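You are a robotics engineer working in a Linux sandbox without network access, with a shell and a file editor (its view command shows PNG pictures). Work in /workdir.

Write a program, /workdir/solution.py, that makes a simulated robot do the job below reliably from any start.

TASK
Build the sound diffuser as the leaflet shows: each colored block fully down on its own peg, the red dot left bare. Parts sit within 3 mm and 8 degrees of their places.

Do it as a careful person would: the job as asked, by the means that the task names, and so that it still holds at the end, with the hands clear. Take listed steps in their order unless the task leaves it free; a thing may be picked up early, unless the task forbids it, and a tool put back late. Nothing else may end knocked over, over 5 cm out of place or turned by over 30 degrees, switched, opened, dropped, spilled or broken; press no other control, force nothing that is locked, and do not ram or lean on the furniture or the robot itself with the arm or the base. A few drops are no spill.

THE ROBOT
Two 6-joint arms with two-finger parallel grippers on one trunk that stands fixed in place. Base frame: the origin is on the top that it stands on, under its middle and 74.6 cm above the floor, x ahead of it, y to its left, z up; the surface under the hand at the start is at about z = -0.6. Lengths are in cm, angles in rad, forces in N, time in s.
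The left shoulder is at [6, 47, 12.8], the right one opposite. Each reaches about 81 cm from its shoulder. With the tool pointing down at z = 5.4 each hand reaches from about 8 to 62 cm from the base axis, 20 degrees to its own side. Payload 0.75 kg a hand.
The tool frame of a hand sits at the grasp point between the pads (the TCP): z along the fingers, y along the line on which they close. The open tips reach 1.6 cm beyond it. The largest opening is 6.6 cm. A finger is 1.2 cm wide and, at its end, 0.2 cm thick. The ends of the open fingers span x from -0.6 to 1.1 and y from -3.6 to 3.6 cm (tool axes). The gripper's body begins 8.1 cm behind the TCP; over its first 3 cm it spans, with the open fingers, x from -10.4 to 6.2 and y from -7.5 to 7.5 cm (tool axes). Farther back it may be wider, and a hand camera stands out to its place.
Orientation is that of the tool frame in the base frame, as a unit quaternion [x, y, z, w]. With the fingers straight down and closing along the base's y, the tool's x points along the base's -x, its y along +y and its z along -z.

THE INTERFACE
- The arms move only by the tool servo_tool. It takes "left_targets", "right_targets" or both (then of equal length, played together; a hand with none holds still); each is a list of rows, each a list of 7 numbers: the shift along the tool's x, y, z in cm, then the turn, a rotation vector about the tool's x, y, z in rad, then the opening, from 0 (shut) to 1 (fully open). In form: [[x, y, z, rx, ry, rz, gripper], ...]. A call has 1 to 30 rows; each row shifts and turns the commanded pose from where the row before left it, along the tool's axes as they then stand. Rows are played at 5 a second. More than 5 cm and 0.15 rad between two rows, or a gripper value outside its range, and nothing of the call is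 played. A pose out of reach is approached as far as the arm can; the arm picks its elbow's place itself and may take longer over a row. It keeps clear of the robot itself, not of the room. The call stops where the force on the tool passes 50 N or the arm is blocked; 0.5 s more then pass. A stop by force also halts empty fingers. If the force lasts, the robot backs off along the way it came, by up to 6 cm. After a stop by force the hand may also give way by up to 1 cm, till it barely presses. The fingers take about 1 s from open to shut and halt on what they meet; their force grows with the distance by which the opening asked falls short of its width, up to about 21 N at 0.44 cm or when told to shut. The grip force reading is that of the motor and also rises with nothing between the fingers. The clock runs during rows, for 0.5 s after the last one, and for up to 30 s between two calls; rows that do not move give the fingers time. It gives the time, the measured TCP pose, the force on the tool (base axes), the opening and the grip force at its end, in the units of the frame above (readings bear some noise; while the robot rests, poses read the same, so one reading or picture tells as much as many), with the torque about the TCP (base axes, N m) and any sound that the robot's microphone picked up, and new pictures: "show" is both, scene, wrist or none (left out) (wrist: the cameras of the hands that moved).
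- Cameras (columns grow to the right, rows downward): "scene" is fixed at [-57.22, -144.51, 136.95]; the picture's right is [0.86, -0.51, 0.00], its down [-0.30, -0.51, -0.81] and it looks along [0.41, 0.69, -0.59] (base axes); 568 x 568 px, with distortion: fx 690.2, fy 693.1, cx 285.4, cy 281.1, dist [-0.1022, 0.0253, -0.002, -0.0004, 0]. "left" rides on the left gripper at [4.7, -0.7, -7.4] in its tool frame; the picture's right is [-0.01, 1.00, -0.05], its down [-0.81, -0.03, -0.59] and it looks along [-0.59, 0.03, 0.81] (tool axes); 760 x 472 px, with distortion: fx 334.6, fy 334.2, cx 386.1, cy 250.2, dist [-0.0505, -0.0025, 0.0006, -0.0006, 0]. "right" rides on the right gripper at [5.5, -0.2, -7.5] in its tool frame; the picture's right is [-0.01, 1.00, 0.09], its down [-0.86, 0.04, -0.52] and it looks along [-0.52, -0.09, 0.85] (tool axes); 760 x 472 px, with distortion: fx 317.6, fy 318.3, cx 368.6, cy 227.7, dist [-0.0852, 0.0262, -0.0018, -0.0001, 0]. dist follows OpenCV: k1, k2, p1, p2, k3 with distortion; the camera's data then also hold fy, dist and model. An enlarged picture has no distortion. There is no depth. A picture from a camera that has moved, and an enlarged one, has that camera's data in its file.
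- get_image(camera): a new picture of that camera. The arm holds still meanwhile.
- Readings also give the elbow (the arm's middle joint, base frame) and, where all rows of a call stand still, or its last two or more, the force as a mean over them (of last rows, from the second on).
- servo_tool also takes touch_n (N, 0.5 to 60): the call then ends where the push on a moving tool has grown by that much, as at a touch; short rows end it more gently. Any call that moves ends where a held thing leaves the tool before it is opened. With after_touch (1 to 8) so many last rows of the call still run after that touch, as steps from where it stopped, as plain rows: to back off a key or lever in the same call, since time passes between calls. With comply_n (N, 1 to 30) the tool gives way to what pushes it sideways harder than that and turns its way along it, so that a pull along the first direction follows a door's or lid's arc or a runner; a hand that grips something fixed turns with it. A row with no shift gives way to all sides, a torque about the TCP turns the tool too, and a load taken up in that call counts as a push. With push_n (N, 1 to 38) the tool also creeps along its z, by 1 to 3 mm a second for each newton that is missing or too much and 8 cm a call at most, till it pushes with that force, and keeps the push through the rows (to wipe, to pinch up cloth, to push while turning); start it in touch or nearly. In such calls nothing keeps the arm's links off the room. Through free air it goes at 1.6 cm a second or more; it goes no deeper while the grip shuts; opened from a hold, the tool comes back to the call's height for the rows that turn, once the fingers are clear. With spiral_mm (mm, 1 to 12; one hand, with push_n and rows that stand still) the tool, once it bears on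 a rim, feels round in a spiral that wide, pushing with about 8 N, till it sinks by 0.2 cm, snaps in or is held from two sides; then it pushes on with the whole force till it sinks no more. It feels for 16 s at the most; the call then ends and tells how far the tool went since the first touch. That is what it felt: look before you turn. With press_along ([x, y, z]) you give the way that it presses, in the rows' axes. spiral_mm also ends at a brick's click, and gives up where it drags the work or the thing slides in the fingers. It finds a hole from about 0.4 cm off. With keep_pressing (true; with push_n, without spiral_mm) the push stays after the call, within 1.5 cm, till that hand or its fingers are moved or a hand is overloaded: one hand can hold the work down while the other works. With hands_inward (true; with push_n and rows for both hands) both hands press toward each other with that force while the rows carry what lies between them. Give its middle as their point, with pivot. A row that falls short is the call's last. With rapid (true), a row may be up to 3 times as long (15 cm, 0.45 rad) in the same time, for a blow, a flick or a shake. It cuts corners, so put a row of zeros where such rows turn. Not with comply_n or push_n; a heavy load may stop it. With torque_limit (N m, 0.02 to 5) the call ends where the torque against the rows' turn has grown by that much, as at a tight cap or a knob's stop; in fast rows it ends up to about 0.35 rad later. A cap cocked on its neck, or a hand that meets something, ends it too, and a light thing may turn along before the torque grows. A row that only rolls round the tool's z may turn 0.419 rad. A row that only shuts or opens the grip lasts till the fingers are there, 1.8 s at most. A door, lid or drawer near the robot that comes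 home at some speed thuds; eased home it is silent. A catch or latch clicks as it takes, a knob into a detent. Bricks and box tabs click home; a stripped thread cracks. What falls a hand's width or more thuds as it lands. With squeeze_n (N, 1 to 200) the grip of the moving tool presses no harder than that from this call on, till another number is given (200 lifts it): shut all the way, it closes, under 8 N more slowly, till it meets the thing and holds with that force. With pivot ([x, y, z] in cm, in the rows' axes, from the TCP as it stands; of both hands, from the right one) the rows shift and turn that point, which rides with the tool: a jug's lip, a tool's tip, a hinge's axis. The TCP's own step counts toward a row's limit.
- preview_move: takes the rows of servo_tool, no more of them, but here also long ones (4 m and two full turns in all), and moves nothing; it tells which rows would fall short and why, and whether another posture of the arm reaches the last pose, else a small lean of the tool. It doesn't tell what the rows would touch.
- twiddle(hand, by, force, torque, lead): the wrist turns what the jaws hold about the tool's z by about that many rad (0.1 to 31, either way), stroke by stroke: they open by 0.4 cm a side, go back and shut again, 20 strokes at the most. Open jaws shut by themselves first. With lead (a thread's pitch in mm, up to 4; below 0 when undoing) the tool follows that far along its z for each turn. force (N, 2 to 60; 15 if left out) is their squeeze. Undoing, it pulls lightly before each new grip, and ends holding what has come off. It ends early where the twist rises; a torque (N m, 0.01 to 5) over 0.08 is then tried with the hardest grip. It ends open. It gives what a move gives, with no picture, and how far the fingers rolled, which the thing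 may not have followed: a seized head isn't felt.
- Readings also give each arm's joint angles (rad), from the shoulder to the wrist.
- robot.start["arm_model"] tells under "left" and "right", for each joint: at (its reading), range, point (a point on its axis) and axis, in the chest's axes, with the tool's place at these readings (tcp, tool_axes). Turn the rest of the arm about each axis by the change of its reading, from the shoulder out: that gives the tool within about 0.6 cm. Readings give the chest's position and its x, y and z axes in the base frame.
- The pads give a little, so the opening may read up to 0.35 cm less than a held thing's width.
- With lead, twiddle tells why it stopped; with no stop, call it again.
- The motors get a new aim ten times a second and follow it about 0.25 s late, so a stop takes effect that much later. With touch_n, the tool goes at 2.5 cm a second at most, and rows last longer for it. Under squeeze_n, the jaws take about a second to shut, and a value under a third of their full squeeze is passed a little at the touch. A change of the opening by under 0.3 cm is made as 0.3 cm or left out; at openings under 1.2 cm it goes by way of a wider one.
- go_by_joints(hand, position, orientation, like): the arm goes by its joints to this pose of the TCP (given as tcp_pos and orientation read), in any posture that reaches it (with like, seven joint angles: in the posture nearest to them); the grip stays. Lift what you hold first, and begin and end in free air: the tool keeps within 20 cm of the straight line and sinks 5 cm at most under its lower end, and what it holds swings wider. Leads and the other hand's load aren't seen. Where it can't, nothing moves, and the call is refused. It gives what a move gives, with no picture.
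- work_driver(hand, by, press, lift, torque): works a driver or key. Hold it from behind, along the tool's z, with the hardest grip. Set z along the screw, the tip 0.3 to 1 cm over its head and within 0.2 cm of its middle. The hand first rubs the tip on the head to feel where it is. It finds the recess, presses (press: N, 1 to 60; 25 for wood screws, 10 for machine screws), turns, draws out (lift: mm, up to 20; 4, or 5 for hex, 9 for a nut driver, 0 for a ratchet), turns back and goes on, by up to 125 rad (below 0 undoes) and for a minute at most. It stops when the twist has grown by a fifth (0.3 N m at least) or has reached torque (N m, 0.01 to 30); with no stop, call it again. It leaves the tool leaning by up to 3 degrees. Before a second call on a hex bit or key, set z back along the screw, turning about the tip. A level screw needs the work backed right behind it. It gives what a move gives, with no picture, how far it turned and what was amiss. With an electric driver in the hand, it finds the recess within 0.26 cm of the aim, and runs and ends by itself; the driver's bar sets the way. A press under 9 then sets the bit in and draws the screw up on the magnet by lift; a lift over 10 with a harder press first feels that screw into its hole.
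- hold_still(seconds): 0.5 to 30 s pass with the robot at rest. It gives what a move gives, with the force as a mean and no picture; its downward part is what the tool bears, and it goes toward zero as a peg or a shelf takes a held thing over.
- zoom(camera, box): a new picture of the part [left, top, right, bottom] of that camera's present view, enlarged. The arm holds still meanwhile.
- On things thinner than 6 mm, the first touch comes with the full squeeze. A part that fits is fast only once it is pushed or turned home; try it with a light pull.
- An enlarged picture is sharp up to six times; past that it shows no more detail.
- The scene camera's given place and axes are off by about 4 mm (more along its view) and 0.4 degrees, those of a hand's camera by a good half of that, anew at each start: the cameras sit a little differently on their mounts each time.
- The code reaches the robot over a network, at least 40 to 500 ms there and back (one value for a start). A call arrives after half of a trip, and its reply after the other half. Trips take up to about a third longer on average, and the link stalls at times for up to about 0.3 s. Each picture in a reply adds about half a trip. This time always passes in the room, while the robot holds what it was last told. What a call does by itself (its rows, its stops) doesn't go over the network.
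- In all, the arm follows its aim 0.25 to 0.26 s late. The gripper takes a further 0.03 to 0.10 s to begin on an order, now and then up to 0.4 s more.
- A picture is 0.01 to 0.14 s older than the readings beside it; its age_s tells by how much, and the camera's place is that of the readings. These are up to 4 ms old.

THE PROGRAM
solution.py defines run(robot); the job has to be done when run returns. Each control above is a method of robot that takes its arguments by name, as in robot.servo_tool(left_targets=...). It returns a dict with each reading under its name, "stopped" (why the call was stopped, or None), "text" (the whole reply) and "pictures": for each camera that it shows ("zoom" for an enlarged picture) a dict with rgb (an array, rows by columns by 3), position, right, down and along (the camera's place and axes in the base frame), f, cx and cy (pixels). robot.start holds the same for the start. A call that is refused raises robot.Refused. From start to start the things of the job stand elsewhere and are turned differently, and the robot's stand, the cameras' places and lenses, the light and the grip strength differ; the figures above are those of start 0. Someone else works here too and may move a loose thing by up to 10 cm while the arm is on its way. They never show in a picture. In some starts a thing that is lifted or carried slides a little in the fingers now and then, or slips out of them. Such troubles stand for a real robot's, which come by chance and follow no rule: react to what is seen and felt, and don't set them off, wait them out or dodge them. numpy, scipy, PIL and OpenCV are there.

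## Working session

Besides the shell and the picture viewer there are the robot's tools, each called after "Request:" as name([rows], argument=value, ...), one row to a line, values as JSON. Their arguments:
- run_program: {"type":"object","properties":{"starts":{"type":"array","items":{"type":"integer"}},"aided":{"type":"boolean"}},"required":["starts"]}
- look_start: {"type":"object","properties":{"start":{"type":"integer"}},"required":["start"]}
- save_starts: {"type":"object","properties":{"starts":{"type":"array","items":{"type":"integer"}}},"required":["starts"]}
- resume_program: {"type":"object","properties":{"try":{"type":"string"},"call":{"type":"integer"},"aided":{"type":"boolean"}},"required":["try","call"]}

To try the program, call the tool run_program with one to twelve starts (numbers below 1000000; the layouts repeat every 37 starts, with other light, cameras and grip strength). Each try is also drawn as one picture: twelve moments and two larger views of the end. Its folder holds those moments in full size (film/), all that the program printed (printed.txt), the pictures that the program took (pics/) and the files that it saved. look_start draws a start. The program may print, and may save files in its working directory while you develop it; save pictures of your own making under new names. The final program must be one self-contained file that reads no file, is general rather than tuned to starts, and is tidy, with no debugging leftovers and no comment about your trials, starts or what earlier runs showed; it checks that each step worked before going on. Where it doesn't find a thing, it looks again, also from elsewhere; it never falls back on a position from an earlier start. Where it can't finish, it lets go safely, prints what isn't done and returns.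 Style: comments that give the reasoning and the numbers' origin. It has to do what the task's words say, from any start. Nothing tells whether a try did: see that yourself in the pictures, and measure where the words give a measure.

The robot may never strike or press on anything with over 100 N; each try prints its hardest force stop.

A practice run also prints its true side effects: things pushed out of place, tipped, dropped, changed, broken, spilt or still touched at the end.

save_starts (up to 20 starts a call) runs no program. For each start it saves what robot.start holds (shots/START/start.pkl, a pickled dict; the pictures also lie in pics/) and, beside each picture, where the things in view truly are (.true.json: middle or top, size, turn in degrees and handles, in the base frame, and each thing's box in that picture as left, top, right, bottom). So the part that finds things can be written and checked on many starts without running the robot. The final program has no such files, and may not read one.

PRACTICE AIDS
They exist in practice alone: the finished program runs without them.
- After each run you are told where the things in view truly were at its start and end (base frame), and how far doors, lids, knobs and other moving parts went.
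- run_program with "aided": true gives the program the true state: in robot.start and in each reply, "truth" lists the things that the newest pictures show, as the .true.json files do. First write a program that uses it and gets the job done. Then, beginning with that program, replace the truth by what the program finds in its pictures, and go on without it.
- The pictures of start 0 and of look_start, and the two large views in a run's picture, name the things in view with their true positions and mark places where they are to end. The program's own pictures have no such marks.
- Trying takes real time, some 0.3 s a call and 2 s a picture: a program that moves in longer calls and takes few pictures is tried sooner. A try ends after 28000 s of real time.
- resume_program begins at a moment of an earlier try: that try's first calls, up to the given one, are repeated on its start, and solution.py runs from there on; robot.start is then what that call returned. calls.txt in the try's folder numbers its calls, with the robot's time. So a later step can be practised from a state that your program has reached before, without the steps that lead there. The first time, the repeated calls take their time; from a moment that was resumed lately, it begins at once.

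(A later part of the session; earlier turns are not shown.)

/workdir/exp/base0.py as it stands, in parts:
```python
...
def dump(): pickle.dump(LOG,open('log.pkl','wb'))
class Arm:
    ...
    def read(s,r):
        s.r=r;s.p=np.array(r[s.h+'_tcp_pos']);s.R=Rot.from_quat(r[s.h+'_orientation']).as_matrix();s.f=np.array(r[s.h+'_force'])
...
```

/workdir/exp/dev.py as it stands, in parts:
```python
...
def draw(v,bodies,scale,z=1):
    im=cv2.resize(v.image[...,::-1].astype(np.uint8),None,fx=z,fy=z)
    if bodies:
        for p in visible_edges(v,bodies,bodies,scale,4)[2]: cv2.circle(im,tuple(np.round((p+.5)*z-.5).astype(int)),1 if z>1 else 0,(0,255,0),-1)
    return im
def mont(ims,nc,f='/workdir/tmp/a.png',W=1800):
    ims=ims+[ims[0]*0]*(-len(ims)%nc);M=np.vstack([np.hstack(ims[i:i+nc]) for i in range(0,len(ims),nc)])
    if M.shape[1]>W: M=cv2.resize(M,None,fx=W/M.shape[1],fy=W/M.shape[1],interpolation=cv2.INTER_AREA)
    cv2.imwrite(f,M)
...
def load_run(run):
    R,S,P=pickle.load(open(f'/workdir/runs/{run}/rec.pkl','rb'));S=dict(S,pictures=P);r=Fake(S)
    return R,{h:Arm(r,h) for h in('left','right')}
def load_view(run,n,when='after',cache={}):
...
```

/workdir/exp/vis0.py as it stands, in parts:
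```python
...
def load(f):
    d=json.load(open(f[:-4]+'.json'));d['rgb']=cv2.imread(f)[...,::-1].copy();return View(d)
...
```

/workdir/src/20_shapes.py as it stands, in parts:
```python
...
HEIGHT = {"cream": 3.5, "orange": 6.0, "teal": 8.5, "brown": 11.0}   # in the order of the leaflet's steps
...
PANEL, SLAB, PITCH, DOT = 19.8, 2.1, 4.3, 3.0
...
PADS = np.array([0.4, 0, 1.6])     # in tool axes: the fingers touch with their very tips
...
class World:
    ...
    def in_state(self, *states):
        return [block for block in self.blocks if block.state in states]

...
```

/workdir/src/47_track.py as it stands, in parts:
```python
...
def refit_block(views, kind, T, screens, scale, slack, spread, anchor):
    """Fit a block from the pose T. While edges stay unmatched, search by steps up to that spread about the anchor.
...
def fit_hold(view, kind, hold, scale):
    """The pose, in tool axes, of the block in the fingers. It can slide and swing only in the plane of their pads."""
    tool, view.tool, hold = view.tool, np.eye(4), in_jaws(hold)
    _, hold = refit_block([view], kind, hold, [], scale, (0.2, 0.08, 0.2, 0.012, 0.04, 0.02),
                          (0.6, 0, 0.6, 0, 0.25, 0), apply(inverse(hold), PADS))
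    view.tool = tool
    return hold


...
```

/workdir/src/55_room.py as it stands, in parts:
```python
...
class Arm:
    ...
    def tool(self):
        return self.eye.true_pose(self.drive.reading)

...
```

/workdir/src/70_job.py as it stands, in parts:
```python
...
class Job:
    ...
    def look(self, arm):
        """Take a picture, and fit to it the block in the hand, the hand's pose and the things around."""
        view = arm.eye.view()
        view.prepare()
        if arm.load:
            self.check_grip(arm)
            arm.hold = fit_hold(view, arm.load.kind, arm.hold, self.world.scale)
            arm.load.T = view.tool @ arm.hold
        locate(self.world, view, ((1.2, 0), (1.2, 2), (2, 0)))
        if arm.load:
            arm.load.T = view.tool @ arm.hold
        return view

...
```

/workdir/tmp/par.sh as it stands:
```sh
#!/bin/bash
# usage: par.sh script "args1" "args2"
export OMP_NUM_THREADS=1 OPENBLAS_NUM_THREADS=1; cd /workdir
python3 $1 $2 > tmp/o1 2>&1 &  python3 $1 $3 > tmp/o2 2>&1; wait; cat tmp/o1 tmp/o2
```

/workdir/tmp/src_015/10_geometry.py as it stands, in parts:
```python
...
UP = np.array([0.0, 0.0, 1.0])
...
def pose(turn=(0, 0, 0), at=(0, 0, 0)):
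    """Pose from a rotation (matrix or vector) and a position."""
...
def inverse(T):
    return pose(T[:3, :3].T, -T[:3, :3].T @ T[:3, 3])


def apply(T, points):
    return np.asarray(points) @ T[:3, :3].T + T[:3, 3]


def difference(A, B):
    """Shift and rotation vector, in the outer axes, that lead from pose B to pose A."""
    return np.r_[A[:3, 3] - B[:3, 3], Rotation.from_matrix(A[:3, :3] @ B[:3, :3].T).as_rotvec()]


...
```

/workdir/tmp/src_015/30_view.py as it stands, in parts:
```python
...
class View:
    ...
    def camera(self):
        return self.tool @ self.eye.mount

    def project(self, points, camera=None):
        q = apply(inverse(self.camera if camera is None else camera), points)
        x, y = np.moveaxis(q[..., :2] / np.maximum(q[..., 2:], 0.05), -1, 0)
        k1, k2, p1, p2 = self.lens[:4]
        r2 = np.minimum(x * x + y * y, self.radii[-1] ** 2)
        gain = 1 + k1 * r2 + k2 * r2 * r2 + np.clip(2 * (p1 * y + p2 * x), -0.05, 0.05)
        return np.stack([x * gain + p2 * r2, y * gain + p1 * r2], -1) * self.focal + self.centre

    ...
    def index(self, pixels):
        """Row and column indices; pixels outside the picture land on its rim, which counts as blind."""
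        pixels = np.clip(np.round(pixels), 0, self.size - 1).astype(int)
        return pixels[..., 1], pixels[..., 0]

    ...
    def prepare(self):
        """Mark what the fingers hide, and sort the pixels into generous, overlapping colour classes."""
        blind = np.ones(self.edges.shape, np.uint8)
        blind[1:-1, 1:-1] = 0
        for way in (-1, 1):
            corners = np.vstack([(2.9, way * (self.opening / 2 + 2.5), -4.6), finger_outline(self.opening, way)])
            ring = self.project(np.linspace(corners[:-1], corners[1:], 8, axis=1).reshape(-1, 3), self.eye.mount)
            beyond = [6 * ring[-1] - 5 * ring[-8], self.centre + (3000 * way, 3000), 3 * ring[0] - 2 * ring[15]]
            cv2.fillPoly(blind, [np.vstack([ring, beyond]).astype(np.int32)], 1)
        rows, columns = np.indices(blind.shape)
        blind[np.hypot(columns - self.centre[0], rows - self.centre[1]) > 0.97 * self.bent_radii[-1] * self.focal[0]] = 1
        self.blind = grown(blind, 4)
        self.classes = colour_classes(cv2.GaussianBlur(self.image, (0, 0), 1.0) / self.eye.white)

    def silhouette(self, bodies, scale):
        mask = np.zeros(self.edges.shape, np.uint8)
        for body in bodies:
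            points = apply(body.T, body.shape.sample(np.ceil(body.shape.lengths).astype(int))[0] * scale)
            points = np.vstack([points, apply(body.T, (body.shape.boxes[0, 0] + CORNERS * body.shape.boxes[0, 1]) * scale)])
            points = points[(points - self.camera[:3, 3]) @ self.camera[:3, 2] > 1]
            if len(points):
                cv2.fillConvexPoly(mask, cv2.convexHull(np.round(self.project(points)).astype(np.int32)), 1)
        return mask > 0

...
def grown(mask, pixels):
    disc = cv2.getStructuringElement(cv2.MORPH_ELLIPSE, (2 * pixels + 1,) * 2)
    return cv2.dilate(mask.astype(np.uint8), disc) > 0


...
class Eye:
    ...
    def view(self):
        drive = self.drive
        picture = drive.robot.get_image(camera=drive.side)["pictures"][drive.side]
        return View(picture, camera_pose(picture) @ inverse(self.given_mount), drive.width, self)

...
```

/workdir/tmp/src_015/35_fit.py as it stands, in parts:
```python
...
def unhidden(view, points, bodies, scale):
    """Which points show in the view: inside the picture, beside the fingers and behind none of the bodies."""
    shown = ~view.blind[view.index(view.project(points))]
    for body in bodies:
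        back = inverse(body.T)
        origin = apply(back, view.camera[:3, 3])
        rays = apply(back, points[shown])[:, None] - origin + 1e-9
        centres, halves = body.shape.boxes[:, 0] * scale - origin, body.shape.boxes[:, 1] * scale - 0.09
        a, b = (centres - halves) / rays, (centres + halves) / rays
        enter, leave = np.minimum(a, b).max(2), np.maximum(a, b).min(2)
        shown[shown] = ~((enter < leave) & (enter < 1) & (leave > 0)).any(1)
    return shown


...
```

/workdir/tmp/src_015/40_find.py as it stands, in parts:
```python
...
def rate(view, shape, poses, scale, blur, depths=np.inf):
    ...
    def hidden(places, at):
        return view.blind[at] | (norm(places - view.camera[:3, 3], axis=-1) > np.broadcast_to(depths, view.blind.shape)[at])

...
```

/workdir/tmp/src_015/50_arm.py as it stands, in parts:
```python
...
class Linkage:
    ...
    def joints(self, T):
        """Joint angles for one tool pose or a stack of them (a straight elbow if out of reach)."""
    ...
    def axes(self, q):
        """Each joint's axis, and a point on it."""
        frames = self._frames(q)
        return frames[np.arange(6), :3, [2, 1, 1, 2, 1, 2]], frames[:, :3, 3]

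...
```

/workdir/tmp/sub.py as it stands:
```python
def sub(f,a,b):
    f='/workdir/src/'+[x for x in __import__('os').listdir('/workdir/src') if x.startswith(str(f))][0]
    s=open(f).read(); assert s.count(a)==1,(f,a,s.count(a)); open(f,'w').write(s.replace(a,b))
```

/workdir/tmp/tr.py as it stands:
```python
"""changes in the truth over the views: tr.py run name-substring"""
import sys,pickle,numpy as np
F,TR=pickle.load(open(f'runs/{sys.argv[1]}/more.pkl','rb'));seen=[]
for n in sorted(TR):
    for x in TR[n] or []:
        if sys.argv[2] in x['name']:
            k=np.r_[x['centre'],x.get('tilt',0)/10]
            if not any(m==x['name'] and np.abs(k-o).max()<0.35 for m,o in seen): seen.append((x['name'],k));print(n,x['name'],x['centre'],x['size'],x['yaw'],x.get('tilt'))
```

View /workdir/tmp/a.png

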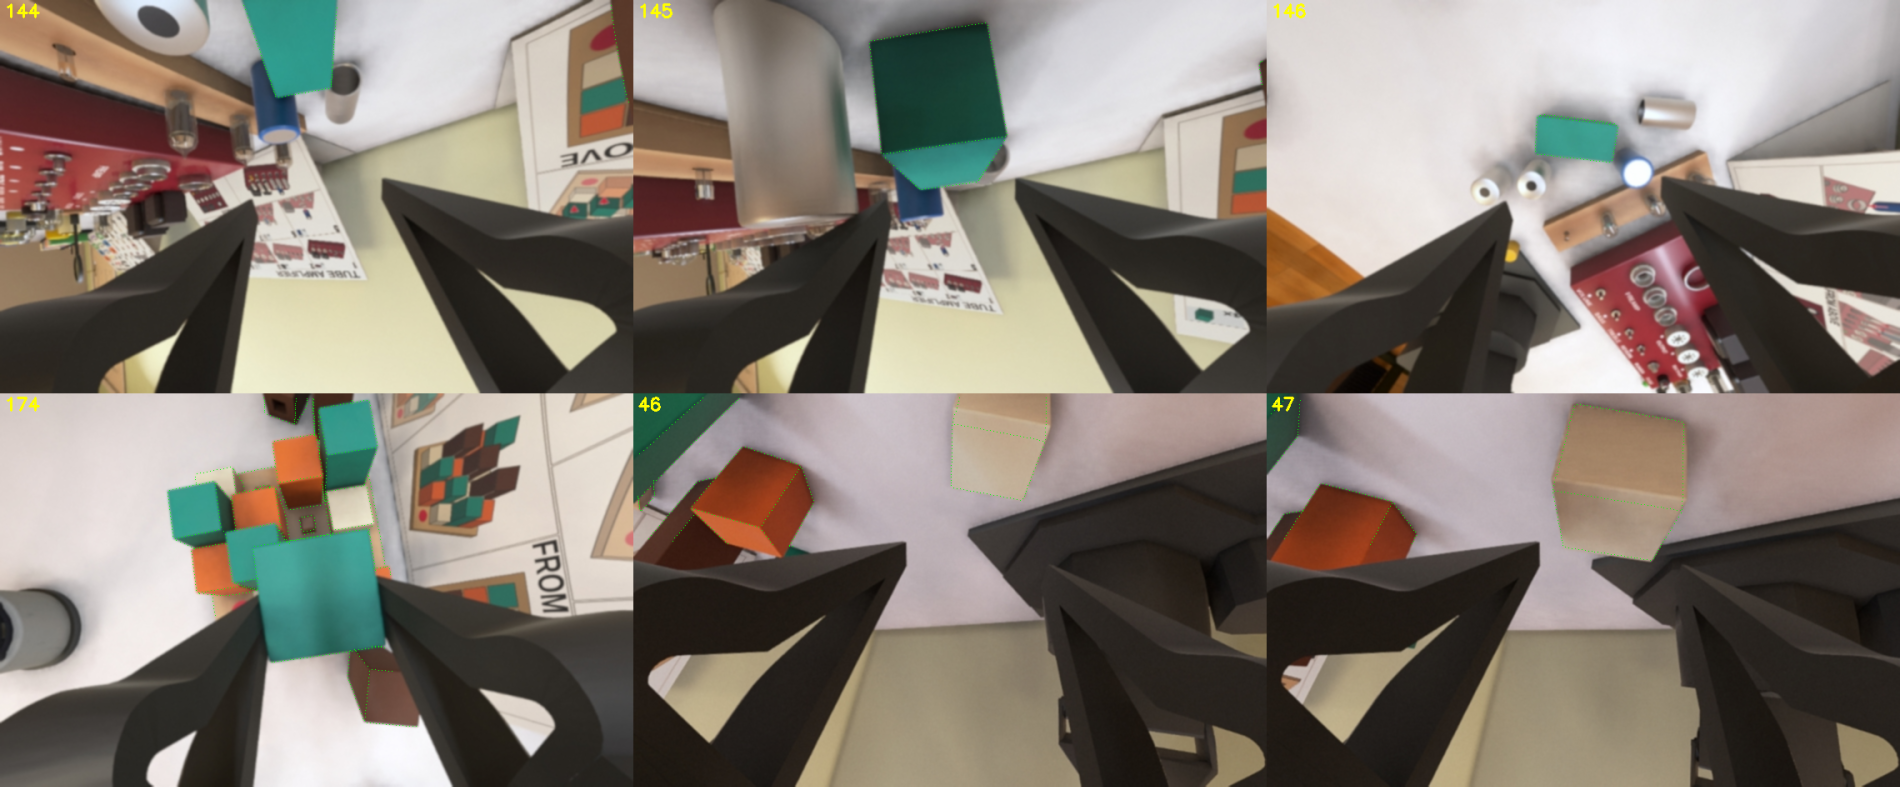

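```bash
cd /workdir && python3 tmp/tr.py 016_start3 "amp" | cut -c1-90 | head -20; cat > tmp/f1.py <<'E'
exec(open('exp/dev.py').read())
K=np.r_[1,1,1,57.3,57.3,57.3]
for run in sys.argv[1:]:
    F,TR=pickle.load(open(f'runs/{run}/more.pkl','rb'));R,A=load_run(run)
    for i,f in enumerate(F):
        if f[-1] and 'left the' not in f[-1]:
            print(run,i)
            for g in F[max(i-2,0):i+1]:
                L=A[g[0]].linkage
                print('  ',g[0],g[1][:3,3],'way',difference(g[2],g[1])[:3],'miss',difference(g[3],g[2])*K,'rows',g[6],'F',g[7],'q',L.joints(g[2]),'dq',(1e3*(L.joints(g[3])-L.joints(g[2]))).round())
E
python3 tmp/f1.py 016_start3 016_start11 016_start12 | sed 's/  */ /g'
```

```text
016_start3 230
 right [ 15.8 -15.28 20.14] way [14.68 -8.2 -6.08] miss [-0.13 -0.23 0.05 -0.07 0.49 -0.47] rows 19 F 4.6 q [ 1.27 0.29 1.89 -0.97 1.4 2.24] dq [-2. -5. 1. 11. 5. -6.]
 right [ 30.36 -23.7 14.1 ] way [ 0.07 0.33 -7.72] miss [ 0.16 -0.1 0.22 0.06 -0.24 0.51] rows 7 F 7.0 q [ 1.27 0.48 1.95 -1.01 1.28 2.44] dq [ -3. -10. 8. -11. -5. -3.]
 right [ 30.59 -23.47 6.6 ] way [-0.1 0.11 -3.81] miss [ 1.59 1.3 3.32 -4.29 -2.16 6.1 ] rows 5 F 0.6 q [ 1.26 0.57 1.97 -1.05 1.21 2.55] dq [ -5. -49. -28. -79. 46. -138.]
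016_start3 285
 right [38.44 -1.33 16.55] way [-0.05 -0.13 0.1 ] miss [-0.12 -0.05 -0.07 -0.11 0.07 0.2 ] rows 1 F -0.9 q [0.82 0.63 1.06 0.43 1.07 2.22] dq [ 1. -2. 5. 1. 0. -3.]
 right [38.27 -1.51 16.58] way [ 0.08 0.07 -2.57] miss [-0.01 0.08 0.19 0.21 0.27 -0.18] rows 5 F 3.4 q [0.82 0.65 1.13 0.45 1. 2.18] dq [-0. 0. -5. 4. 4. 5.]
 right [38.34 -1.36 14.2 ] way [-0.02 -0.07 -2.82] miss [ 0.15 0.32 1.62 2.05 -0.57 -0.93] rows 5 F 3.6 q [0.82 0.67 1.18 0.48 0.93 2.13] dq [ -1. -23. -5. 16. -9. 8.]
016_start11 2
 left [33.37 25.17 26.51] way [0. 0. 1.49] miss [ 0.07 -0.02 -0.22 0.46 0.34 -0. ] rows 2 F -8.6 q [-0.67 0.19 1.21 0. 1.76 -0.67] dq [-1. 8. -2. 3. 4. -0.]
 left [33.44 25.15 27.78] way [-2.44 19.98 0.22] miss [-0.06 -0.25 0.04 -0.57 -0.11 0.23] rows 10 F 5.9 q [-0.08 -0.15 1.55 -0. 1.74 -0.08] dq [ -2. -3. 1. -10. -1. -8.]
 right [35.31 -2.39 21.03] way [ 0. -0. 6.97] miss [-1.68 -2.58 -1.68 0. -0.11 0. ] rows 5 F -6.3 q [0.99 0.99 0. 0. 2.16 0.99] dq [ 0. -58. 107. -2. -50. -1.]
016_start12 298
 left [36.92 9.51 20.93] way [-0.02 -0.04 -2.32] miss [ 0.13 0.12 0.09 -0.01 -0.11 0.25] rows 5 F 4.0 q [-1.01 0.5 1.16 0.32 1.3 2.13] dq [ 3. -1. -1. 2. 1. -1.]
 left [37.03 9.59 18.7 ] way [-0.13 -0.12 -0.09] miss [-0.08 -0.03 0.04 -0.1 -0.1 0.11] rows 1 F 4.4 q [-1.01 0.5 1.16 0.32 1.3 2.13] dq [-2. -2. 2. 2. -1. -5.]
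 left [36.82 9.44 18.65] way [ 0.07 0.01 -2.4 ] miss [ 0.72 0.01 1.18 -0.82 -1.43 -0.32] rows 5 F 2.3 q [-1.01 0.51 1.22 0.33 1.23 2.1 ] dq [ 9. -9. -20. 11. -1. 14.]
```

```bash
cd /workdir && cat > tmp/t8.py <<'E'
"""held block near its seat: estimate against truth"""
exec(open('exp/dev.py').read())
rows=[]
for run in sorted(glob.glob('runs/01[56]_*')):
    run=run[5:];F,TR=pickle.load(open(f'runs/{run}/more.pkl','rb'));R,_=load_run(run)
    for n,r in enumerate(R):
        held=[b for b in r.get('after',[]) if b[2]=='held']
        p=[x for x in TR[n] if 'diffuser' in x['name']]
        if not held or not p: continue
        k,T=held[0][:2];s=r['scale'];P=r['after'][0][1];mid=apply(inverse(P),apply(T,HEIGHT[k]*s/2*UP))
        if abs(mid[:2]).max()>7.5 or T[2,2]<.99: continue
        PT=pose(np.radians(p[0]['yaw'])*UP,np.array(p[0]['centre'])-1.65*s*UP)
        c=[(apply(inverse(PT),x['centre']),x['tilt']) for x in TR[n] if k in x['name']];c=min(c,key=lambda c:norm(c[0]-mid))
        e=(mid-c[0])@P[:3,:3].T@T[:3,:3]
        lean=np.degrees(np.arctan2(r['hold'][0,2],-r['hold'][2,2]));rise=T[2,3]-P[2,3]-SLAB*s
        rows.append((run,n,k,lean,rise,*e,57.3*norm(T[:2,2]),c[1]))
for k in HEIGHT:
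    for lo,hi in((-90,-5),(-5,5),(5,15),(15,25),(25,35),(35,90)):
        A=np.array([r[3:] for r in rows if r[2]==k and lo<r[3]<=hi])
        if len(A): print(k,lo,hi,len(A),'mean',A[:,2:5].mean(0),'sd',A[:,2:5].std(0),'tilt est %.1f true %.1f max %d'%(A[:,5].mean(),A[:,6].mean(),(A[:,6]-A[:,5]).max()+.5))
for r in rows:
    if r[0]=='016_start3' and 170<r[1]<175 or r[0]=='016_start12' and 205<r[1]<208: print(r[:3],np.array(r[3:]))
E
python3 tmp/t8.py | sed 's/  */ /g'
```

```text
cream -90 -5 7 mean [-0.06 -0.01 -0. ] sd [0.03 0.02 0.05] tilt est 0.4 true 1.0 max 1
cream -5 5 40 mean [-0. 0.01 0.06] sd [0.05 0.04 0.04] tilt est 0.4 true 0.6 max 1
cream 5 15 46 mean [-0.03 0. 0.06] sd [0.19 0.05 0.12] tilt est 0.4 true 2.3 max 47
cream 15 25 35 mean [-0.05 -0.01 0.04] sd [0.18 0.04 0.08] tilt est 0.8 true 3.3 max 44
cream 25 35 19 mean [ 0.05 -0.02 0.01] sd [0.05 0.05 0.06] tilt est 0.7 true 1.4 max 3
cream 35 90 11 mean [0.01 0.02 0.01] sd [0.07 0.06 0.07] tilt est 0.6 true 1.5 max 2
orange -90 -5 12 mean [-0.16 0. 0.17] sd [0.08 0.08 0.08] tilt est 1.0 true 4.4 max 8
orange -5 5 14 mean [ 0.04 -0.02 0.01] sd [0.05 0.04 0.05] tilt est 0.4 true 0.5 max 1
orange 5 15 58 mean [-0.01 -0.01 0.04] sd [0.04 0.05 0.04] tilt est 0.4 true 0.4 max 1
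orange 15 25 52 mean [ 0. -0. 0.04] sd [0.07 0.05 0.04] tilt est 0.4 true 0.4 max 2
orange 25 35 36 mean [ 0.02 -0. 0.03] sd [0.08 0.05 0.06] tilt est 0.6 true 1.1 max 5
orange 35 90 7 mean [0.11 0.03 0.05] sd [0.1 0.03 0.06] tilt est 1.4 true 1.1 max 6
teal -5 5 18 mean [-0.01 -0.02 0.07] sd [0.04 0.06 0.03] tilt est 0.4 true 0.2 max 1
teal 5 15 55 mean [ 0.01 -0. 0.05] sd [0.06 0.05 0.06] tilt est 0.3 true 0.3 max 1
teal 15 25 52 mean [-0.01 0. 0.04] sd [0.04 0.05 0.03] tilt est 0.4 true 0.2 max 1
teal 25 35 24 mean [ 0.02 -0. 0.04] sd [0.07 0.05 0.04] tilt est 0.4 true 0.6 max 3
teal 35 90 20 mean [ 0.01 -0.05 0. ] sd [0.04 0.05 0.03] tilt est 0.5 true 0.8 max 2
brown -5 5 17 mean [ 0.01 0.04 -0.01] sd [0.06 0.09 0.07] tilt est 0.5 true 0.8 max 2
brown 5 15 41 mean [0. 0.01 0.02] sd [0.08 0.06 0.06] tilt est 0.4 true 0.3 max 1
brown 15 25 7 mean [-0.05 0.02 -0.04] sd [0.03 0.03 0.06] tilt est 0.5 true 0.7 max 1
brown 25 35 33 mean [-0.02 0.05 0.02] sd [0.06 0.05 0.05] tilt est 0.5 true 0.7 max 1
brown 35 90 32 mean [-0.02 0.05 -0. ] sd [0.04 0.05 0.04] tilt est 0.6 true 0.7 max 1
('016_start12', 206, 'brown') [19.64 12.34 0. -0.02 -0.05 0.56 0. ]
('016_start12', 207, 'brown') [18.56 11.26 -0.08 -0.01 -0.13 0.8 1. ]
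('016_start3', 171, 'teal') [31.79 9.88 0.08 0.01 0.05 0.8 1. ]
('016_start3', 172, 'teal') [32.33 9.87 0.14 -0.06 0.05 0.54 2. ]
('016_start3', 173, 'teal') [32.68 9.88 0.17 -0.06 0.05 0.89 2. ]
('016_start3', 174, 'teal') [32.94 9.91 0.11 -0.07 -0.02 0.4 3. ]
```

```bash
cd /workdir && cat >> tmp/t8.py <<'E'
print('BAD')
for r in rows:
    if abs(r[-1]-r[-2])>2.2: print(r[:3],np.array(r[3:]))
pickle.dump(rows,open('tmp/rows8.pkl','wb'))
E
python3 tmp/t8.py | sed -n '/BAD/,$p' | sed 's/  */ /g'; grep -v "^v\|>>\|WORLD\|insert test" runs/016_start10/trace.txt | cut -c1-130 | head -30
```

```text
BAD
('015_start1', 81, 'orange') [36.65 7.06 0.29 0.07 0.13 6.73 1. ]
('015_start1', 82, 'orange') [35.2 7.49 0.23 0.06 0.12 1.49 7. ]
('015_start1', 83, 'orange') [33.95 6.37 0.22 0.04 0.1 1.37 6. ]
('015_start1', 84, 'orange') [33.32 6.34 0.16 -0.01 0.06 0.44 4. ]
('015_start1', 85, 'orange') [32.09 1.58 0.16 -0.03 0.1 0.62 3. ]
('015_start1', 86, 'orange') [31.29 1.75 0.1 -0.04 0.07 0.79 3. ]
('016_start10', 28, 'cream') [10.82 2.17 -0.88 -0.04 0.58 0.61 46. ]
('016_start10', 29, 'cream') [10.36 1.54 -0.9 -0.09 0.55 0.62 48. ]
('016_start10', 30, 'cream') [15.89 1.31 -0.71 0.04 0.3 5.32 49. ]
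('016_start10', 31, 'cream') [15.5 1.73 -0.73 0.04 0.35 0.62 43. ]
('016_start2', 50, 'cream') [34.88 4.1 0.1 0.08 0.04 0.32 3. ]
('016_start2', 51, 'cream') [34.29 1.88 0.09 0.01 0.02 0.46 3. ]
('016_start2', 52, 'cream') [33.81 0.96 0.12 -0.02 0.1 0.68 3. ]
('016_start2', 60, 'cream') [18.78 4.12 -0.13 0.02 -0.04 2.29 5. ]
('016_start2', 82, 'orange') [-51.27 5.09 -0.22 0.03 0.14 6.12 1. ]
('016_start2', 83, 'orange') [-50.3 4.52 -0.19 -0.05 0.17 1.36 6. ]
('016_start2', 84, 'orange') [-49.21 1.74 -0.21 -0.02 0.2 1.11 7. ]
('016_start2', 85, 'orange') [-49.64 4.9 -0.2 -0.03 0.25 0.66 8. ]
('016_start2', 86, 'orange') [-49.07 4.27 -0.21 -0.05 0.23 0.83 7. ]
('016_start2', 87, 'orange') [-49.22 1.92 -0.18 -0.11 0.27 0.72 8. ]
('016_start2', 88, 'orange') [-49.52 1.85 -0.2 -0.08 0.21 0.23 8. ]
('016_start2', 89, 'orange') [-49.39 1.3 -0.25 -0.04 0.26 0.26 7. ]
('016_start3', 174, 'teal') [32.94 9.91 0.11 -0.07 -0.02 0.4 3. ]
MOVE left cream loose [12.8 -8.3 -0.8] -> (2, 2) [29.6  3.6  1.3] lean 10 cost 0.6 w 6.61
TESTDROP cream [25.14 -0.88  7.85]
STOCK [29.56  3.58  1.3 ]
  found cream [27.5  2.1  4.1] axis [-0.12  0.99 -0.  ] known True edges 96/0.94 [20, 21, 22]
MOVE left cream askew [27.7  0.4  4.1] -> (2, 2) [29.5  3.6  1.3] lean 50 cost 6.6 w 6.61
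TESTSHOVE [-2.1  -1.13 -0.   -0.    0.    2.15]
MOVE left cream held [29.8  1.9  5.9] -> (0, 0) [20.8 12.3  1.3] lean 12 cost 2.0 w 4.34
MOVE left cream held [20.8 13.5  3.5] -> (2, 2) [28.8  6.4  1.3] lean 59 cost 4.2 w 3.96
  push 0.85/6/12 0.23/7/11 0.11/11/17 0.01/15/24 -0.01/18/28 drift 0.16 1.5 True 
  onpeg True [ 0.01 -0. 0.02 0.19 -0.38 0.95]
MOVE left cream loose [12.8 18.3 -0.8] -> (0, 0) [21.2 16.3  1.3] lean 20 cost 0.9 w 5.36
  push 0.57/2/7 0.30/4/9 0.03/5/14 0.02/10/19 drift 0.08 0.3 True 
  onpeg True [-0.01 0.02 0.01 0.03 0.02 0.34]
MOVE right cream loose [ 11.9 -20.9  -0.8] -> (3, 1) [23.9  2.9  1.3] lean 10 cost 4.3 w 6.61
TESTDROP cream [23.03  2.33 23.56]
STOCK [23.86  2.86  1.3 ]
  found teal [ 18.4 -20.4   3.5] axis [-0. -0.  1.] known True edges 111/0.95 [47, 48, 49]
  found cream [ 19.4 -13.8   1.2] axis [-0.44 -0.9  -0.01] known True edges 74/1.00 [47, 48, 49]
MOVE left cream askew [ 20.1 -12.2   1.2] -> None [11.8 16.   1.2] lean 95 cost 8.9 w 6.61
MOVE left cream held [12.7 16.1  3.8] -> None [15.8 -8.   1.2] lean 114 cost 9.0 w 4.19
MOVE left cream askew [15.8 -8.   1.2] -> None [11.8 16.   1.2] lean 110 cost 4.4 w 5.38
  !! take the cream block is not where it was
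STOCK [15.72 -7.96  1.34]
  found cream [12.7 -7.7  1.2] axis [-1.    0.07  0.01] known False edges 76/0.75 [57, 58, 59]
  found cream [12.7 -7.7  1.3] axis [ 1.   -0.08 -0.  ] known True edges 106/0.72 [57, 58, 59, 60]
MOVE left cream askew [10.9 -7.5  1.3] -> None [11.8 16.   1.2] lean 95 cost 5.7 w 6.59
MOVE left cream askew [11.8 16.   1.2] -> (3, 1) [23.9  2.9  1.3] lean 35 cost 3.9 w 5.35
TESTDROP cream [16.47  7.71 13.9 ]
STOCK [23.87  2.88  1.3 ]
  found cream [12.5  2.4  0.9] axis [0.01 0.01 1.  ] known True edges 85/0.79 [69, 70, 71]
```

```bash
cd /workdir && cat > tmp/sh2.py <<'E'
exec(open('exp/dev.py').read())
ims=[]
for a in sys.argv[1:]:
    run,n=a.split(':');w,v=load_view(run,int(n));b=w.in_state('held');c=v.project(apply(b[0].T,HEIGHT[b[0].kind]*w.scale*.8*UP))
    im=draw(v,b,w.scale,2);x,y=np.clip((c*2-(260,260)).astype(int),0,(1000,424));im=im[y:y+520,x:x+520].copy();cv2.putText(im,a,(5,20),0,.7,(0,255,255),2);ims.append(im)
mont(ims,3,W=1560)
E
python3 tmp/sh2.py 015_start1:80 015_start1:81 016_start2:81 016_start2:82 016_start3:174 016_start10:28; grep -h "^v8[01] " runs/015_start1/trace.txt; grep -h "^v8[12] " runs/016_start2/trace.txt;grep -h "^v2[5678] " runs/016_start10/trace.txt
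```

```text
v80 t514 agr 107/0.90 p 84/0.85/nan o 66/1.00/1.00 d[0.03 0.02 0.04] dh[-0. -0.01 -0.02 0.07 -0.08 -0.03]
v81 t527 agr 398/0.87 p 114/0.93/0.85 o 65/0.86/1.00 d[-0.03 -0.01 0.02] dh[-0.48 0.01 0.04 -0.08 -6.67 0.13] off[-0.01 -0.47 7.06 -6.67 1.01 -0.08]
v81 t635 agr 261/0.92 p 42/0.93/nan o 72/0.81/1.00 d[ 0.01 -0.02 -0.03] dh[ 0.17 0.01 -0.09 1.11 1.21 -2.59]
v82 t644 agr 540/0.86 p 138/0.80/0.86 o 72/0.67/1.00 d[-0.01 0.01 -0.04] dh[-0.04 -0.01 -0.17 -0.47 -4.99 3.38] off[-0.35 0.03 5.09 5.16 -3.32 -1.74]
v25 t165 agr 425/0.89 p 347/0.87/1.00 c 63/0.13/0.88 d[-0.02 -0.01 -0.06] dh[-0. 0.02 -0.04 0.11 0.08 -0.8 ]
v26 t174 agr 469/0.93 p 216/0.91/1.00 c 51/0.49/1.00 d[ 0.06 -0.05 -0.01] dh[ 1.95 -0.05 0.41 0.42 37.3 0.05] off[ 0.21 -1.75 4.61 -37.44 -0.31 -0.05]
v27 t184 agr 338/0.95 p 221/0.95/1.00 c 67/0.33/1.00 d[-0.05 0.02 0.04] dh[ 0.06 0.02 -0.02 -0.1 0.91 0.71] off[-2.36 -1.23 3. 0.98 0.03 1.72]
v28 t190 agr 370/0.96 p 252/0.96/1.00 c 65/0.63/1.00 d[-0.04 0.01 -0.02] dh[-0.26 -0.01 -0.39 0.08 0.62 -1.26] off[-0.43 -0.53 2.17 0.59 -0.15 0.94]
```

View /workdir/tmp/a.png

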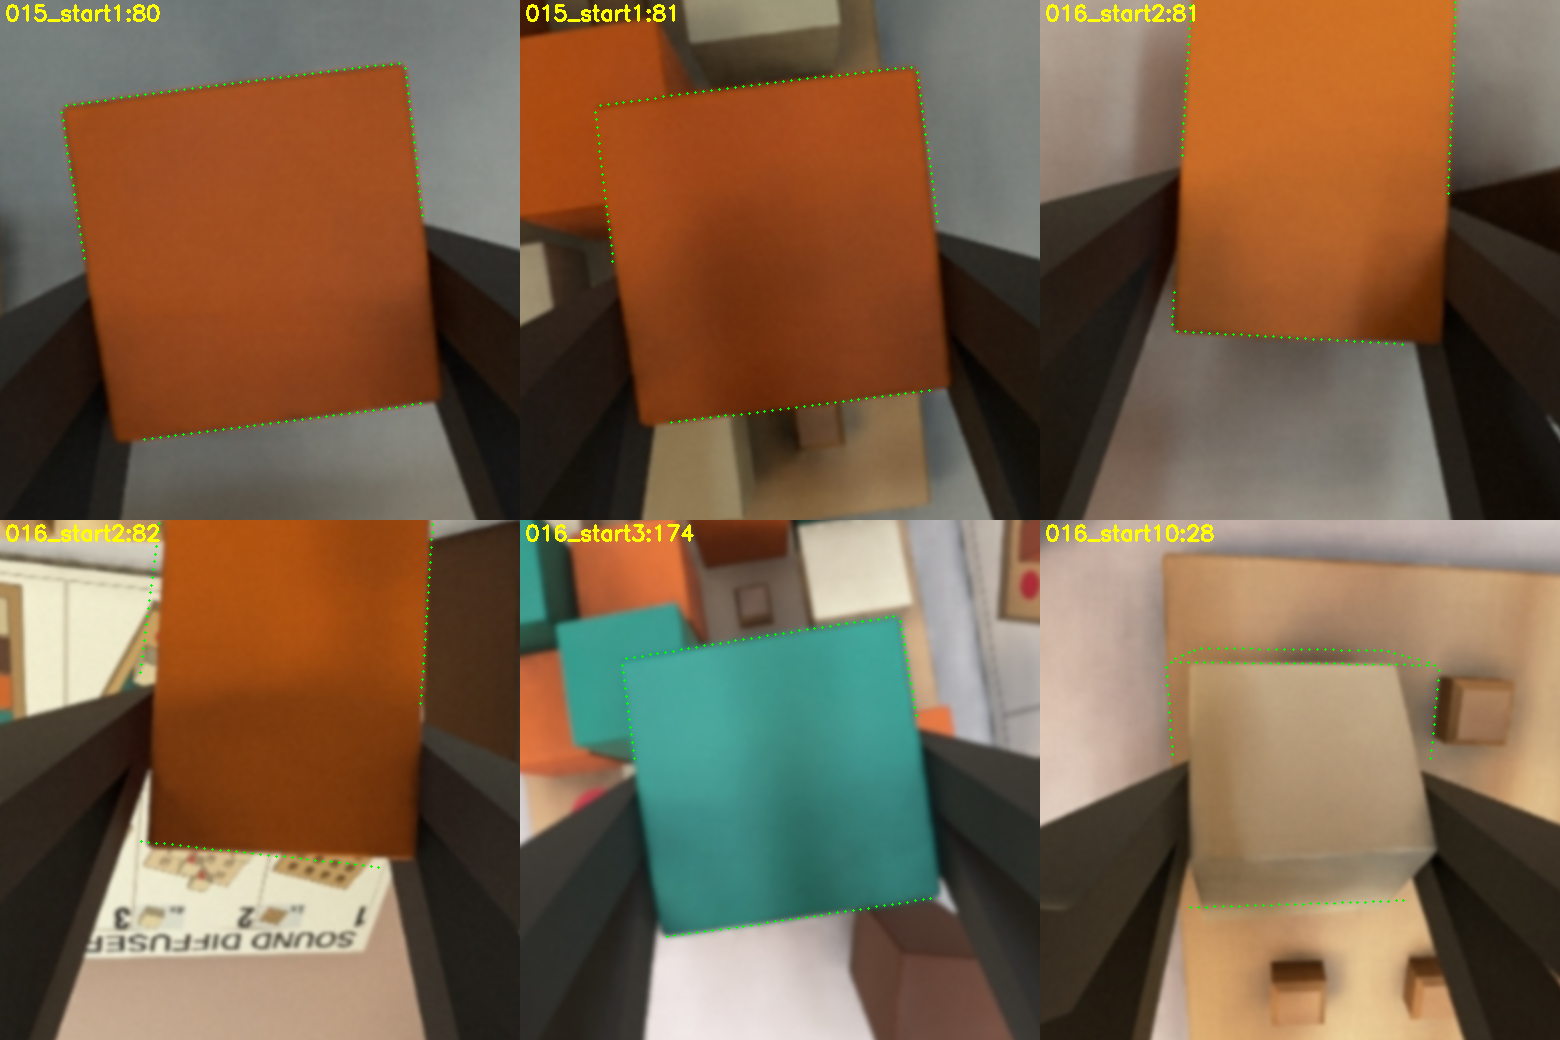

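```bash
cd /workdir && python3 - <<'E'
exec(open('tmp/sub.py').read())
sub(30,'''        blind = np.ones(self.edges.shape, np.uint8)
        blind[1:-1, 1:-1] = 0
        for way''','''        rows, columns = np.indices(self.edges.shape)
        rim = np.hypot(columns - self.centre[0], rows - self.centre[1]) > 0.97 * self.bent_radii[-1] * self.focal[0]
        rim[[0, -1]] = rim[:, [0, -1]] = True
        fingers = np.zeros(self.edges.shape, np.uint8)
        for way''')
sub(30,'''            cv2.fillPoly(blind, [np.vstack([ring, beyond]).astype(np.int32)], 1)
        rows, columns = np.indices(blind.shape)
        blind[np.hypot(columns - self.centre[0], rows - self.centre[1]) > 0.97 * self.bent_radii[-1] * self.focal[0]] = 1
        self.blind = grown(blind, 4)
''','''            cv2.fillPoly(fingers, [np.vstack([ring, beyond]).astype(np.int32)], 1)
        self.rim, self.blind = grown(rim, 4), grown(rim | fingers, 4)
''')
sub(30,'''    def silhouette(''','''    def misses(self, points, at):
        """Which points, at those indices, lie outside the picture or behind a finger. Those between the jaws show."""
        beside = abs((points - self.tool[:3, 3]) @ self.tool[:3, 1]) > self.opening / 2 + 0.35
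        return self.rim[at] | self.blind[at] & beside

    def silhouette(''')
sub(35,'shown = ~view.blind[view.index(view.project(points))]','shown = ~view.misses(points, view.index(view.project(points)))')
sub(40,'return view.blind[at] | (norm(places - view.camera[:3, 3], axis=-1) > np.broadcast_to(depths, view.blind.shape)[at])',
 'behind = norm(places - view.camera[:3, 3], axis=-1) > np.broadcast_to(depths, view.blind.shape)[at]\n        return view.misses(places, at) | behind')
sub(47,'''    """The pose, in tool axes, of the block in the fingers. It can slide and swing only in the plane of their pads."""
''','''    """What refit_block() gives for the block in the fingers, in tool axes. It can slide and swing between the pads."""
''')
sub(47,'''    _, hold = refit_block([view], kind, hold, [], scale, (0.2, 0.08, 0.2, 0.012, 0.04, 0.02),
                          (0.6, 0, 0.6, 0, 0.25, 0), apply(inverse(hold), PADS))
    view.tool = tool
    return hold
''','''    fitted = refit_block([view], kind, hold, [], scale, (0.3, 0.08, 0.3, 0.012, 0.05, 0.02),
                         (0.6, 0.03, 0.6, 0.02, 0.25, 0.02), apply(inverse(hold), PADS))
    view.tool = tool
    return fitted
''')
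sub(70,'arm.hold = fit_hold(','_, arm.hold = fit_hold(')
E
cat > tmp/t9.py <<'E'
"""refit the holds of recorded runs and compare with the truth"""
exec(open('exp/dev.py').read())
rows=[]
for run in sorted(glob.glob('runs/01[5-9]_*'))[int(sys.argv[1])::2]:
    run=run[5:];F,TR=pickle.load(open(f'runs/{run}/more.pkl','rb'));R,_=load_run(run);hold=None
    for n,r in enumerate(R):
        held=[b for b in r.get('after',[]) if b[2]=='held']
        if not held: hold=None;continue
        w,v=load_view(run,n);k=held[0][0];s=r['scale'];h0=r['hold0'] if hold is None else hold
        share,hold=fit_hold(v,k,h0,s);T=v.tool@hold
        p=[x for x in TR[n] if 'diffuser' in x['name']];P=r['after'][0][1];mid=apply(inverse(P),apply(T,HEIGHT[k]*s/2*UP))
        e,tt=np.full(3,np.nan),min([x for x in TR[n] if k in x['name']],key=lambda x:norm(x['centre']-apply(P,mid)))['tilt']
        if p and abs(mid[:2]).max()<7.5:
            PT=pose(np.radians(p[0]['yaw'])*UP,np.array(p[0]['centre'])-1.65*s*UP)
            c=min([apply(inverse(PT),x['centre']) for x in TR[n] if k in x['name']],key=lambda c:norm(c-mid));e=(mid-c)@P[:3,:3].T@T[:3,:3]
        rows.append((run,n,k,np.degrees(np.arctan2(hold[0,2],-hold[2,2])),share,*e,np.degrees(np.arccos(T[2,2])),tt,v.opening-4*s,57.3*difference(hold,h0)[4]))
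pickle.dump(rows,open(f'tmp/rows9_{sys.argv[1]}.pkl','wb'))
E
cat > tmp/t9s.py <<'E'
import pickle,numpy as np
np.set_printoptions(precision=2,suppress=True,linewidth=170)
rows=sum((pickle.load(open(f'tmp/rows9_{i}.pkl','rb')) for i in(0,1)),[])
for k in('cream','orange','teal','brown'):
    A=np.array([r[3:] for r in rows if r[2]==k]);print(k,len(A),'share pct',np.percentile(A[:,1],(1,5,25,50)),'err90',np.nanpercentile(abs(A[:,2:5]),90,axis=0),'tilt err',np.percentile(abs(A[:,5]-A[:,6]),(50,90,99)),'dh',np.percentile(abs(A[:,8]),(50,90)))
for r in rows:
    if abs(r[8]-r[9])>2.2 or r[4]<.65: print(*r[:3],np.array(r[3:]))
E
tmp/par.sh tmp/t9.py 0 1; python3 tmp/t9s.py | sed 's/  */ /g'
```

```text
cream 228 share pct [0.42 0.61 0.89 0.95] err90 [0.1 0.08 0.1 ] tilt err [ 0.46 1.18 36.44] dh [0.15 1.25]
orange 235 share pct [0.7 0.86 0.95 0.98] err90 [0.11 0.09 0.09] tilt err [0.33 0.76 3.31] dh [0.09 0.51]
teal 220 share pct [0.75 0.84 0.95 0.98] err90 [0.08 0.09 0.1 ] tilt err [0.33 0.77 1.11] dh [0.08 0.46]
brown 179 share pct [0.69 0.83 0.92 0.95] err90 [0.14 0.12 0.09] tilt err [0.39 0.84 1.94] dh [0.08 0.57]
015_start4 41 cream [17.78 0.95 nan nan nan 2.21 0. -0.11 2.38]
016_start10 25 cream [49.17 0.15 0.02 0.09 -0.1 89.16 89. 0.32 0.56]
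016_start10 26 cream [12.48 0.37 -1.02 0.08 0.38 37.33 1. 0.3 36.69]
016_start10 27 cream [11.91 0.35 nan nan nan 0.52 37. 0.28 0.57]
016_start10 28 cream [15.78 0.57 -0.64 0.08 0.29 4.38 46. -0.04 -3.88]
016_start10 29 cream [16.41 0.54 -0.64 -0.03 0.26 5.5 48. -0.06 -0.63]
016_start10 30 cream [ 29.72 0.68 -0.32 0.14 0.25 19.14 49. -0.06 -13.3 ]
016_start10 31 cream [30.73 0.55 -0.3 0.04 0.18 14.66 43. -0.06 -1.01]
016_start10 32 cream [32.16 0.65 -0.3 0.12 0.11 17.12 45. -0.08 -1.43]
016_start10 52 cream [97.85 0.58 nan nan nan 92.81 90. 0.15 -1.83]
016_start10 53 cream [98.62 0.59 nan nan nan 91.19 92. 0.15 -0.77]
016_start10 54 cream [ 99.24 0.54 nan nan nan 75.04 109. 0.14 -0.62]
016_start10 55 cream [ 99.4 0.54 nan nan nan 75.12 109. 0.14 -0.16]
016_start10 189 brown [27.67 0.97 -0.26 0.06 0.03 2.26 0. -0.1 -0.34]
016_start11 20 cream [ 0.26 0.57 -0.04 -0.01 0. 0.28 1. -0.1 0.22]
016_start11 21 cream [ 0.23 0.62 -0.04 -0.01 0.01 0.03 1. -0.1 0.04]
016_start11 22 cream [ 0.3 0.6 -0.06 0.01 -0.04 0.32 0. -0.1 -0.07]
016_start11 26 cream [27.22 0.93 nan nan nan 2.33 0. -0.1 2.69]
016_start2 82 orange [-50.13 0.64 -0.26 0.04 0.18 6.96 1. 0.04 -6.89]
016_start2 85 orange [-50.14 0.66 -0.15 -0.01 0.21 1.05 8. 0.04 -6.65]
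016_start2 89 orange [-52.26 0.65 -0.1 0.01 0.15 2.8 7. 0. -4.17]
```

```bash
cd /workdir && cat > tmp/sh3.py <<'E'
exec(open('exp/dev.py').read())
ims=[]
for a in sys.argv[1:]:
    run,n=a.split(':');w,v=load_view(run,int(n));im=draw(v,w.blocks,w.scale,1)[:400,130:630].copy();cv2.putText(im,a+' %.2f'%(v.opening-4*w.scale),(5,20),0,.6,(0,255,255),2);ims.append(im)
mont(ims,3,W=1560)
E
python3 tmp/sh3.py 016_start10:24 016_start10:25 016_start10:51 016_start10:52 016_start2:80 016_start2:81
```

```text
(no output)
```

View /workdir/tmp/a.png

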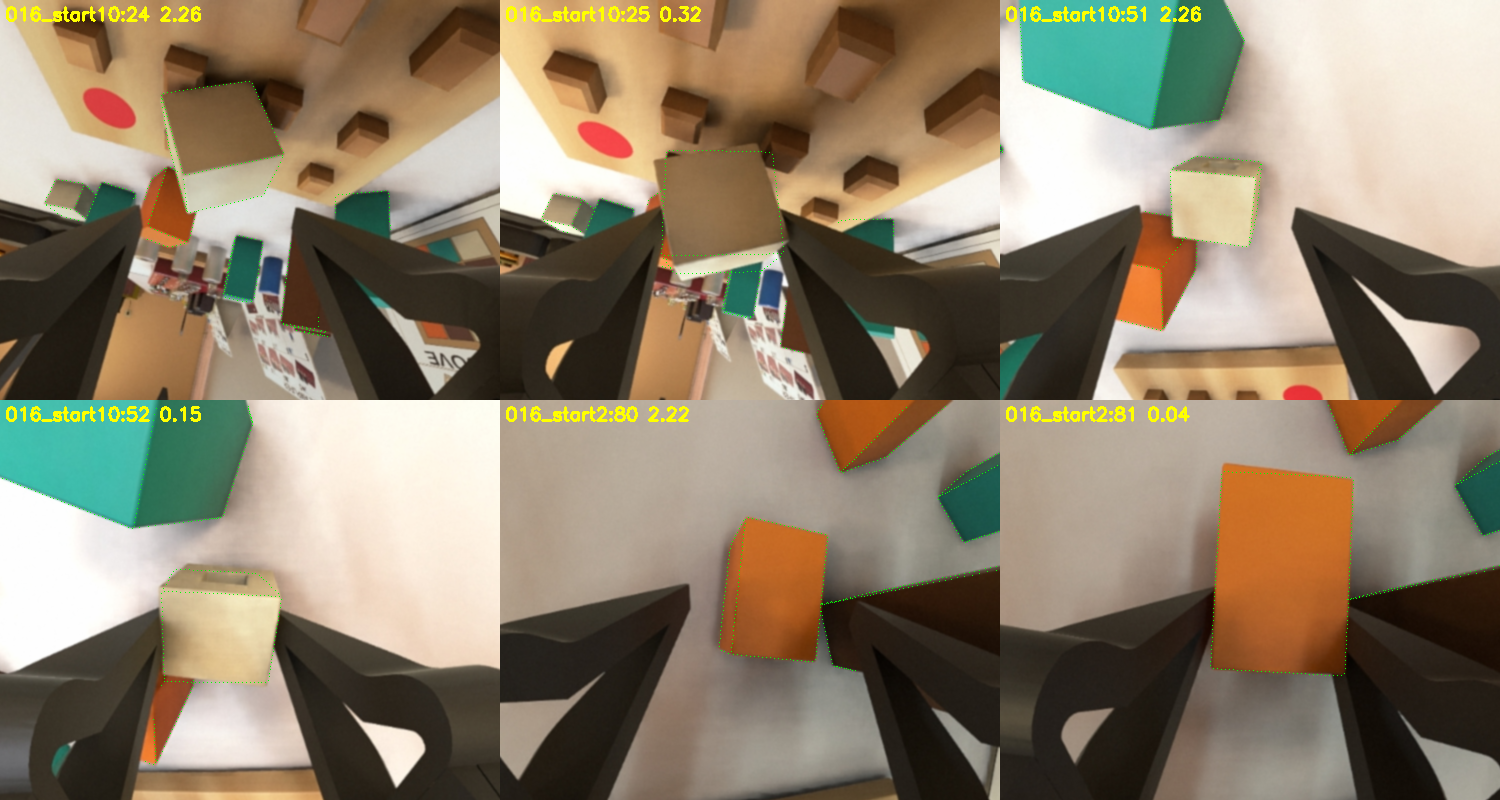

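```bash
cd /workdir && cat > tmp/t10.py <<'E'
"""found blocks against truth"""
exec(open('exp/dev.py').read())
import re
for run in sys.argv[1:]:
    run=run[5:];F,TR=pickle.load(open(f'runs/{run}/more.pkl','rb'))
    for l in open(f'runs/{run}/trace.txt'):
        m=re.match(r'  found (\w+) \[(.*?)\] axis \[(.*?)\] known (\w+) edges (\S+) (.*)',l)
        if m:
            c,a=np.array(m[2].split(),float),np.array(m[3].split(),float);ns=eval(m[6]);C=[x for n in ns for x in TR[n] if m[1] in x['name']];t=min(C,key=lambda x:norm(x['centre']-c))
            tilt=np.degrees(np.arccos(np.clip(a[2],-1,1)))
            if abs(tilt-t['tilt'])>10 or norm(t['centre']-c)>1.2: print(run,m[1],c,'%.0f'%tilt,m[4],m[5],ns,'true',t['centre'],t['tilt'])
E
python3 tmp/t10.py runs/016_*; grep -c found runs/016_*/trace.txt | tr '\n' ' '; python3 tmp/sh3.py 016_start3:43 016_start3:44 016_start3:45 016_start12:50 016_start3:191 016_start3:192
```

```text
016_start3 cream [10.3 29.1  0.8] 97 True 84/0.69 [43, 44, 45] true [10.0, 29.1, 1.1] 0
runs/016_start10/trace.txt:7 runs/016_start11/trace.txt:6 runs/016_start12/trace.txt:7 runs/016_start2/trace.txt:7 runs/016_start3/trace.txt:15 runs/016_start7/trace.txt:5 
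```

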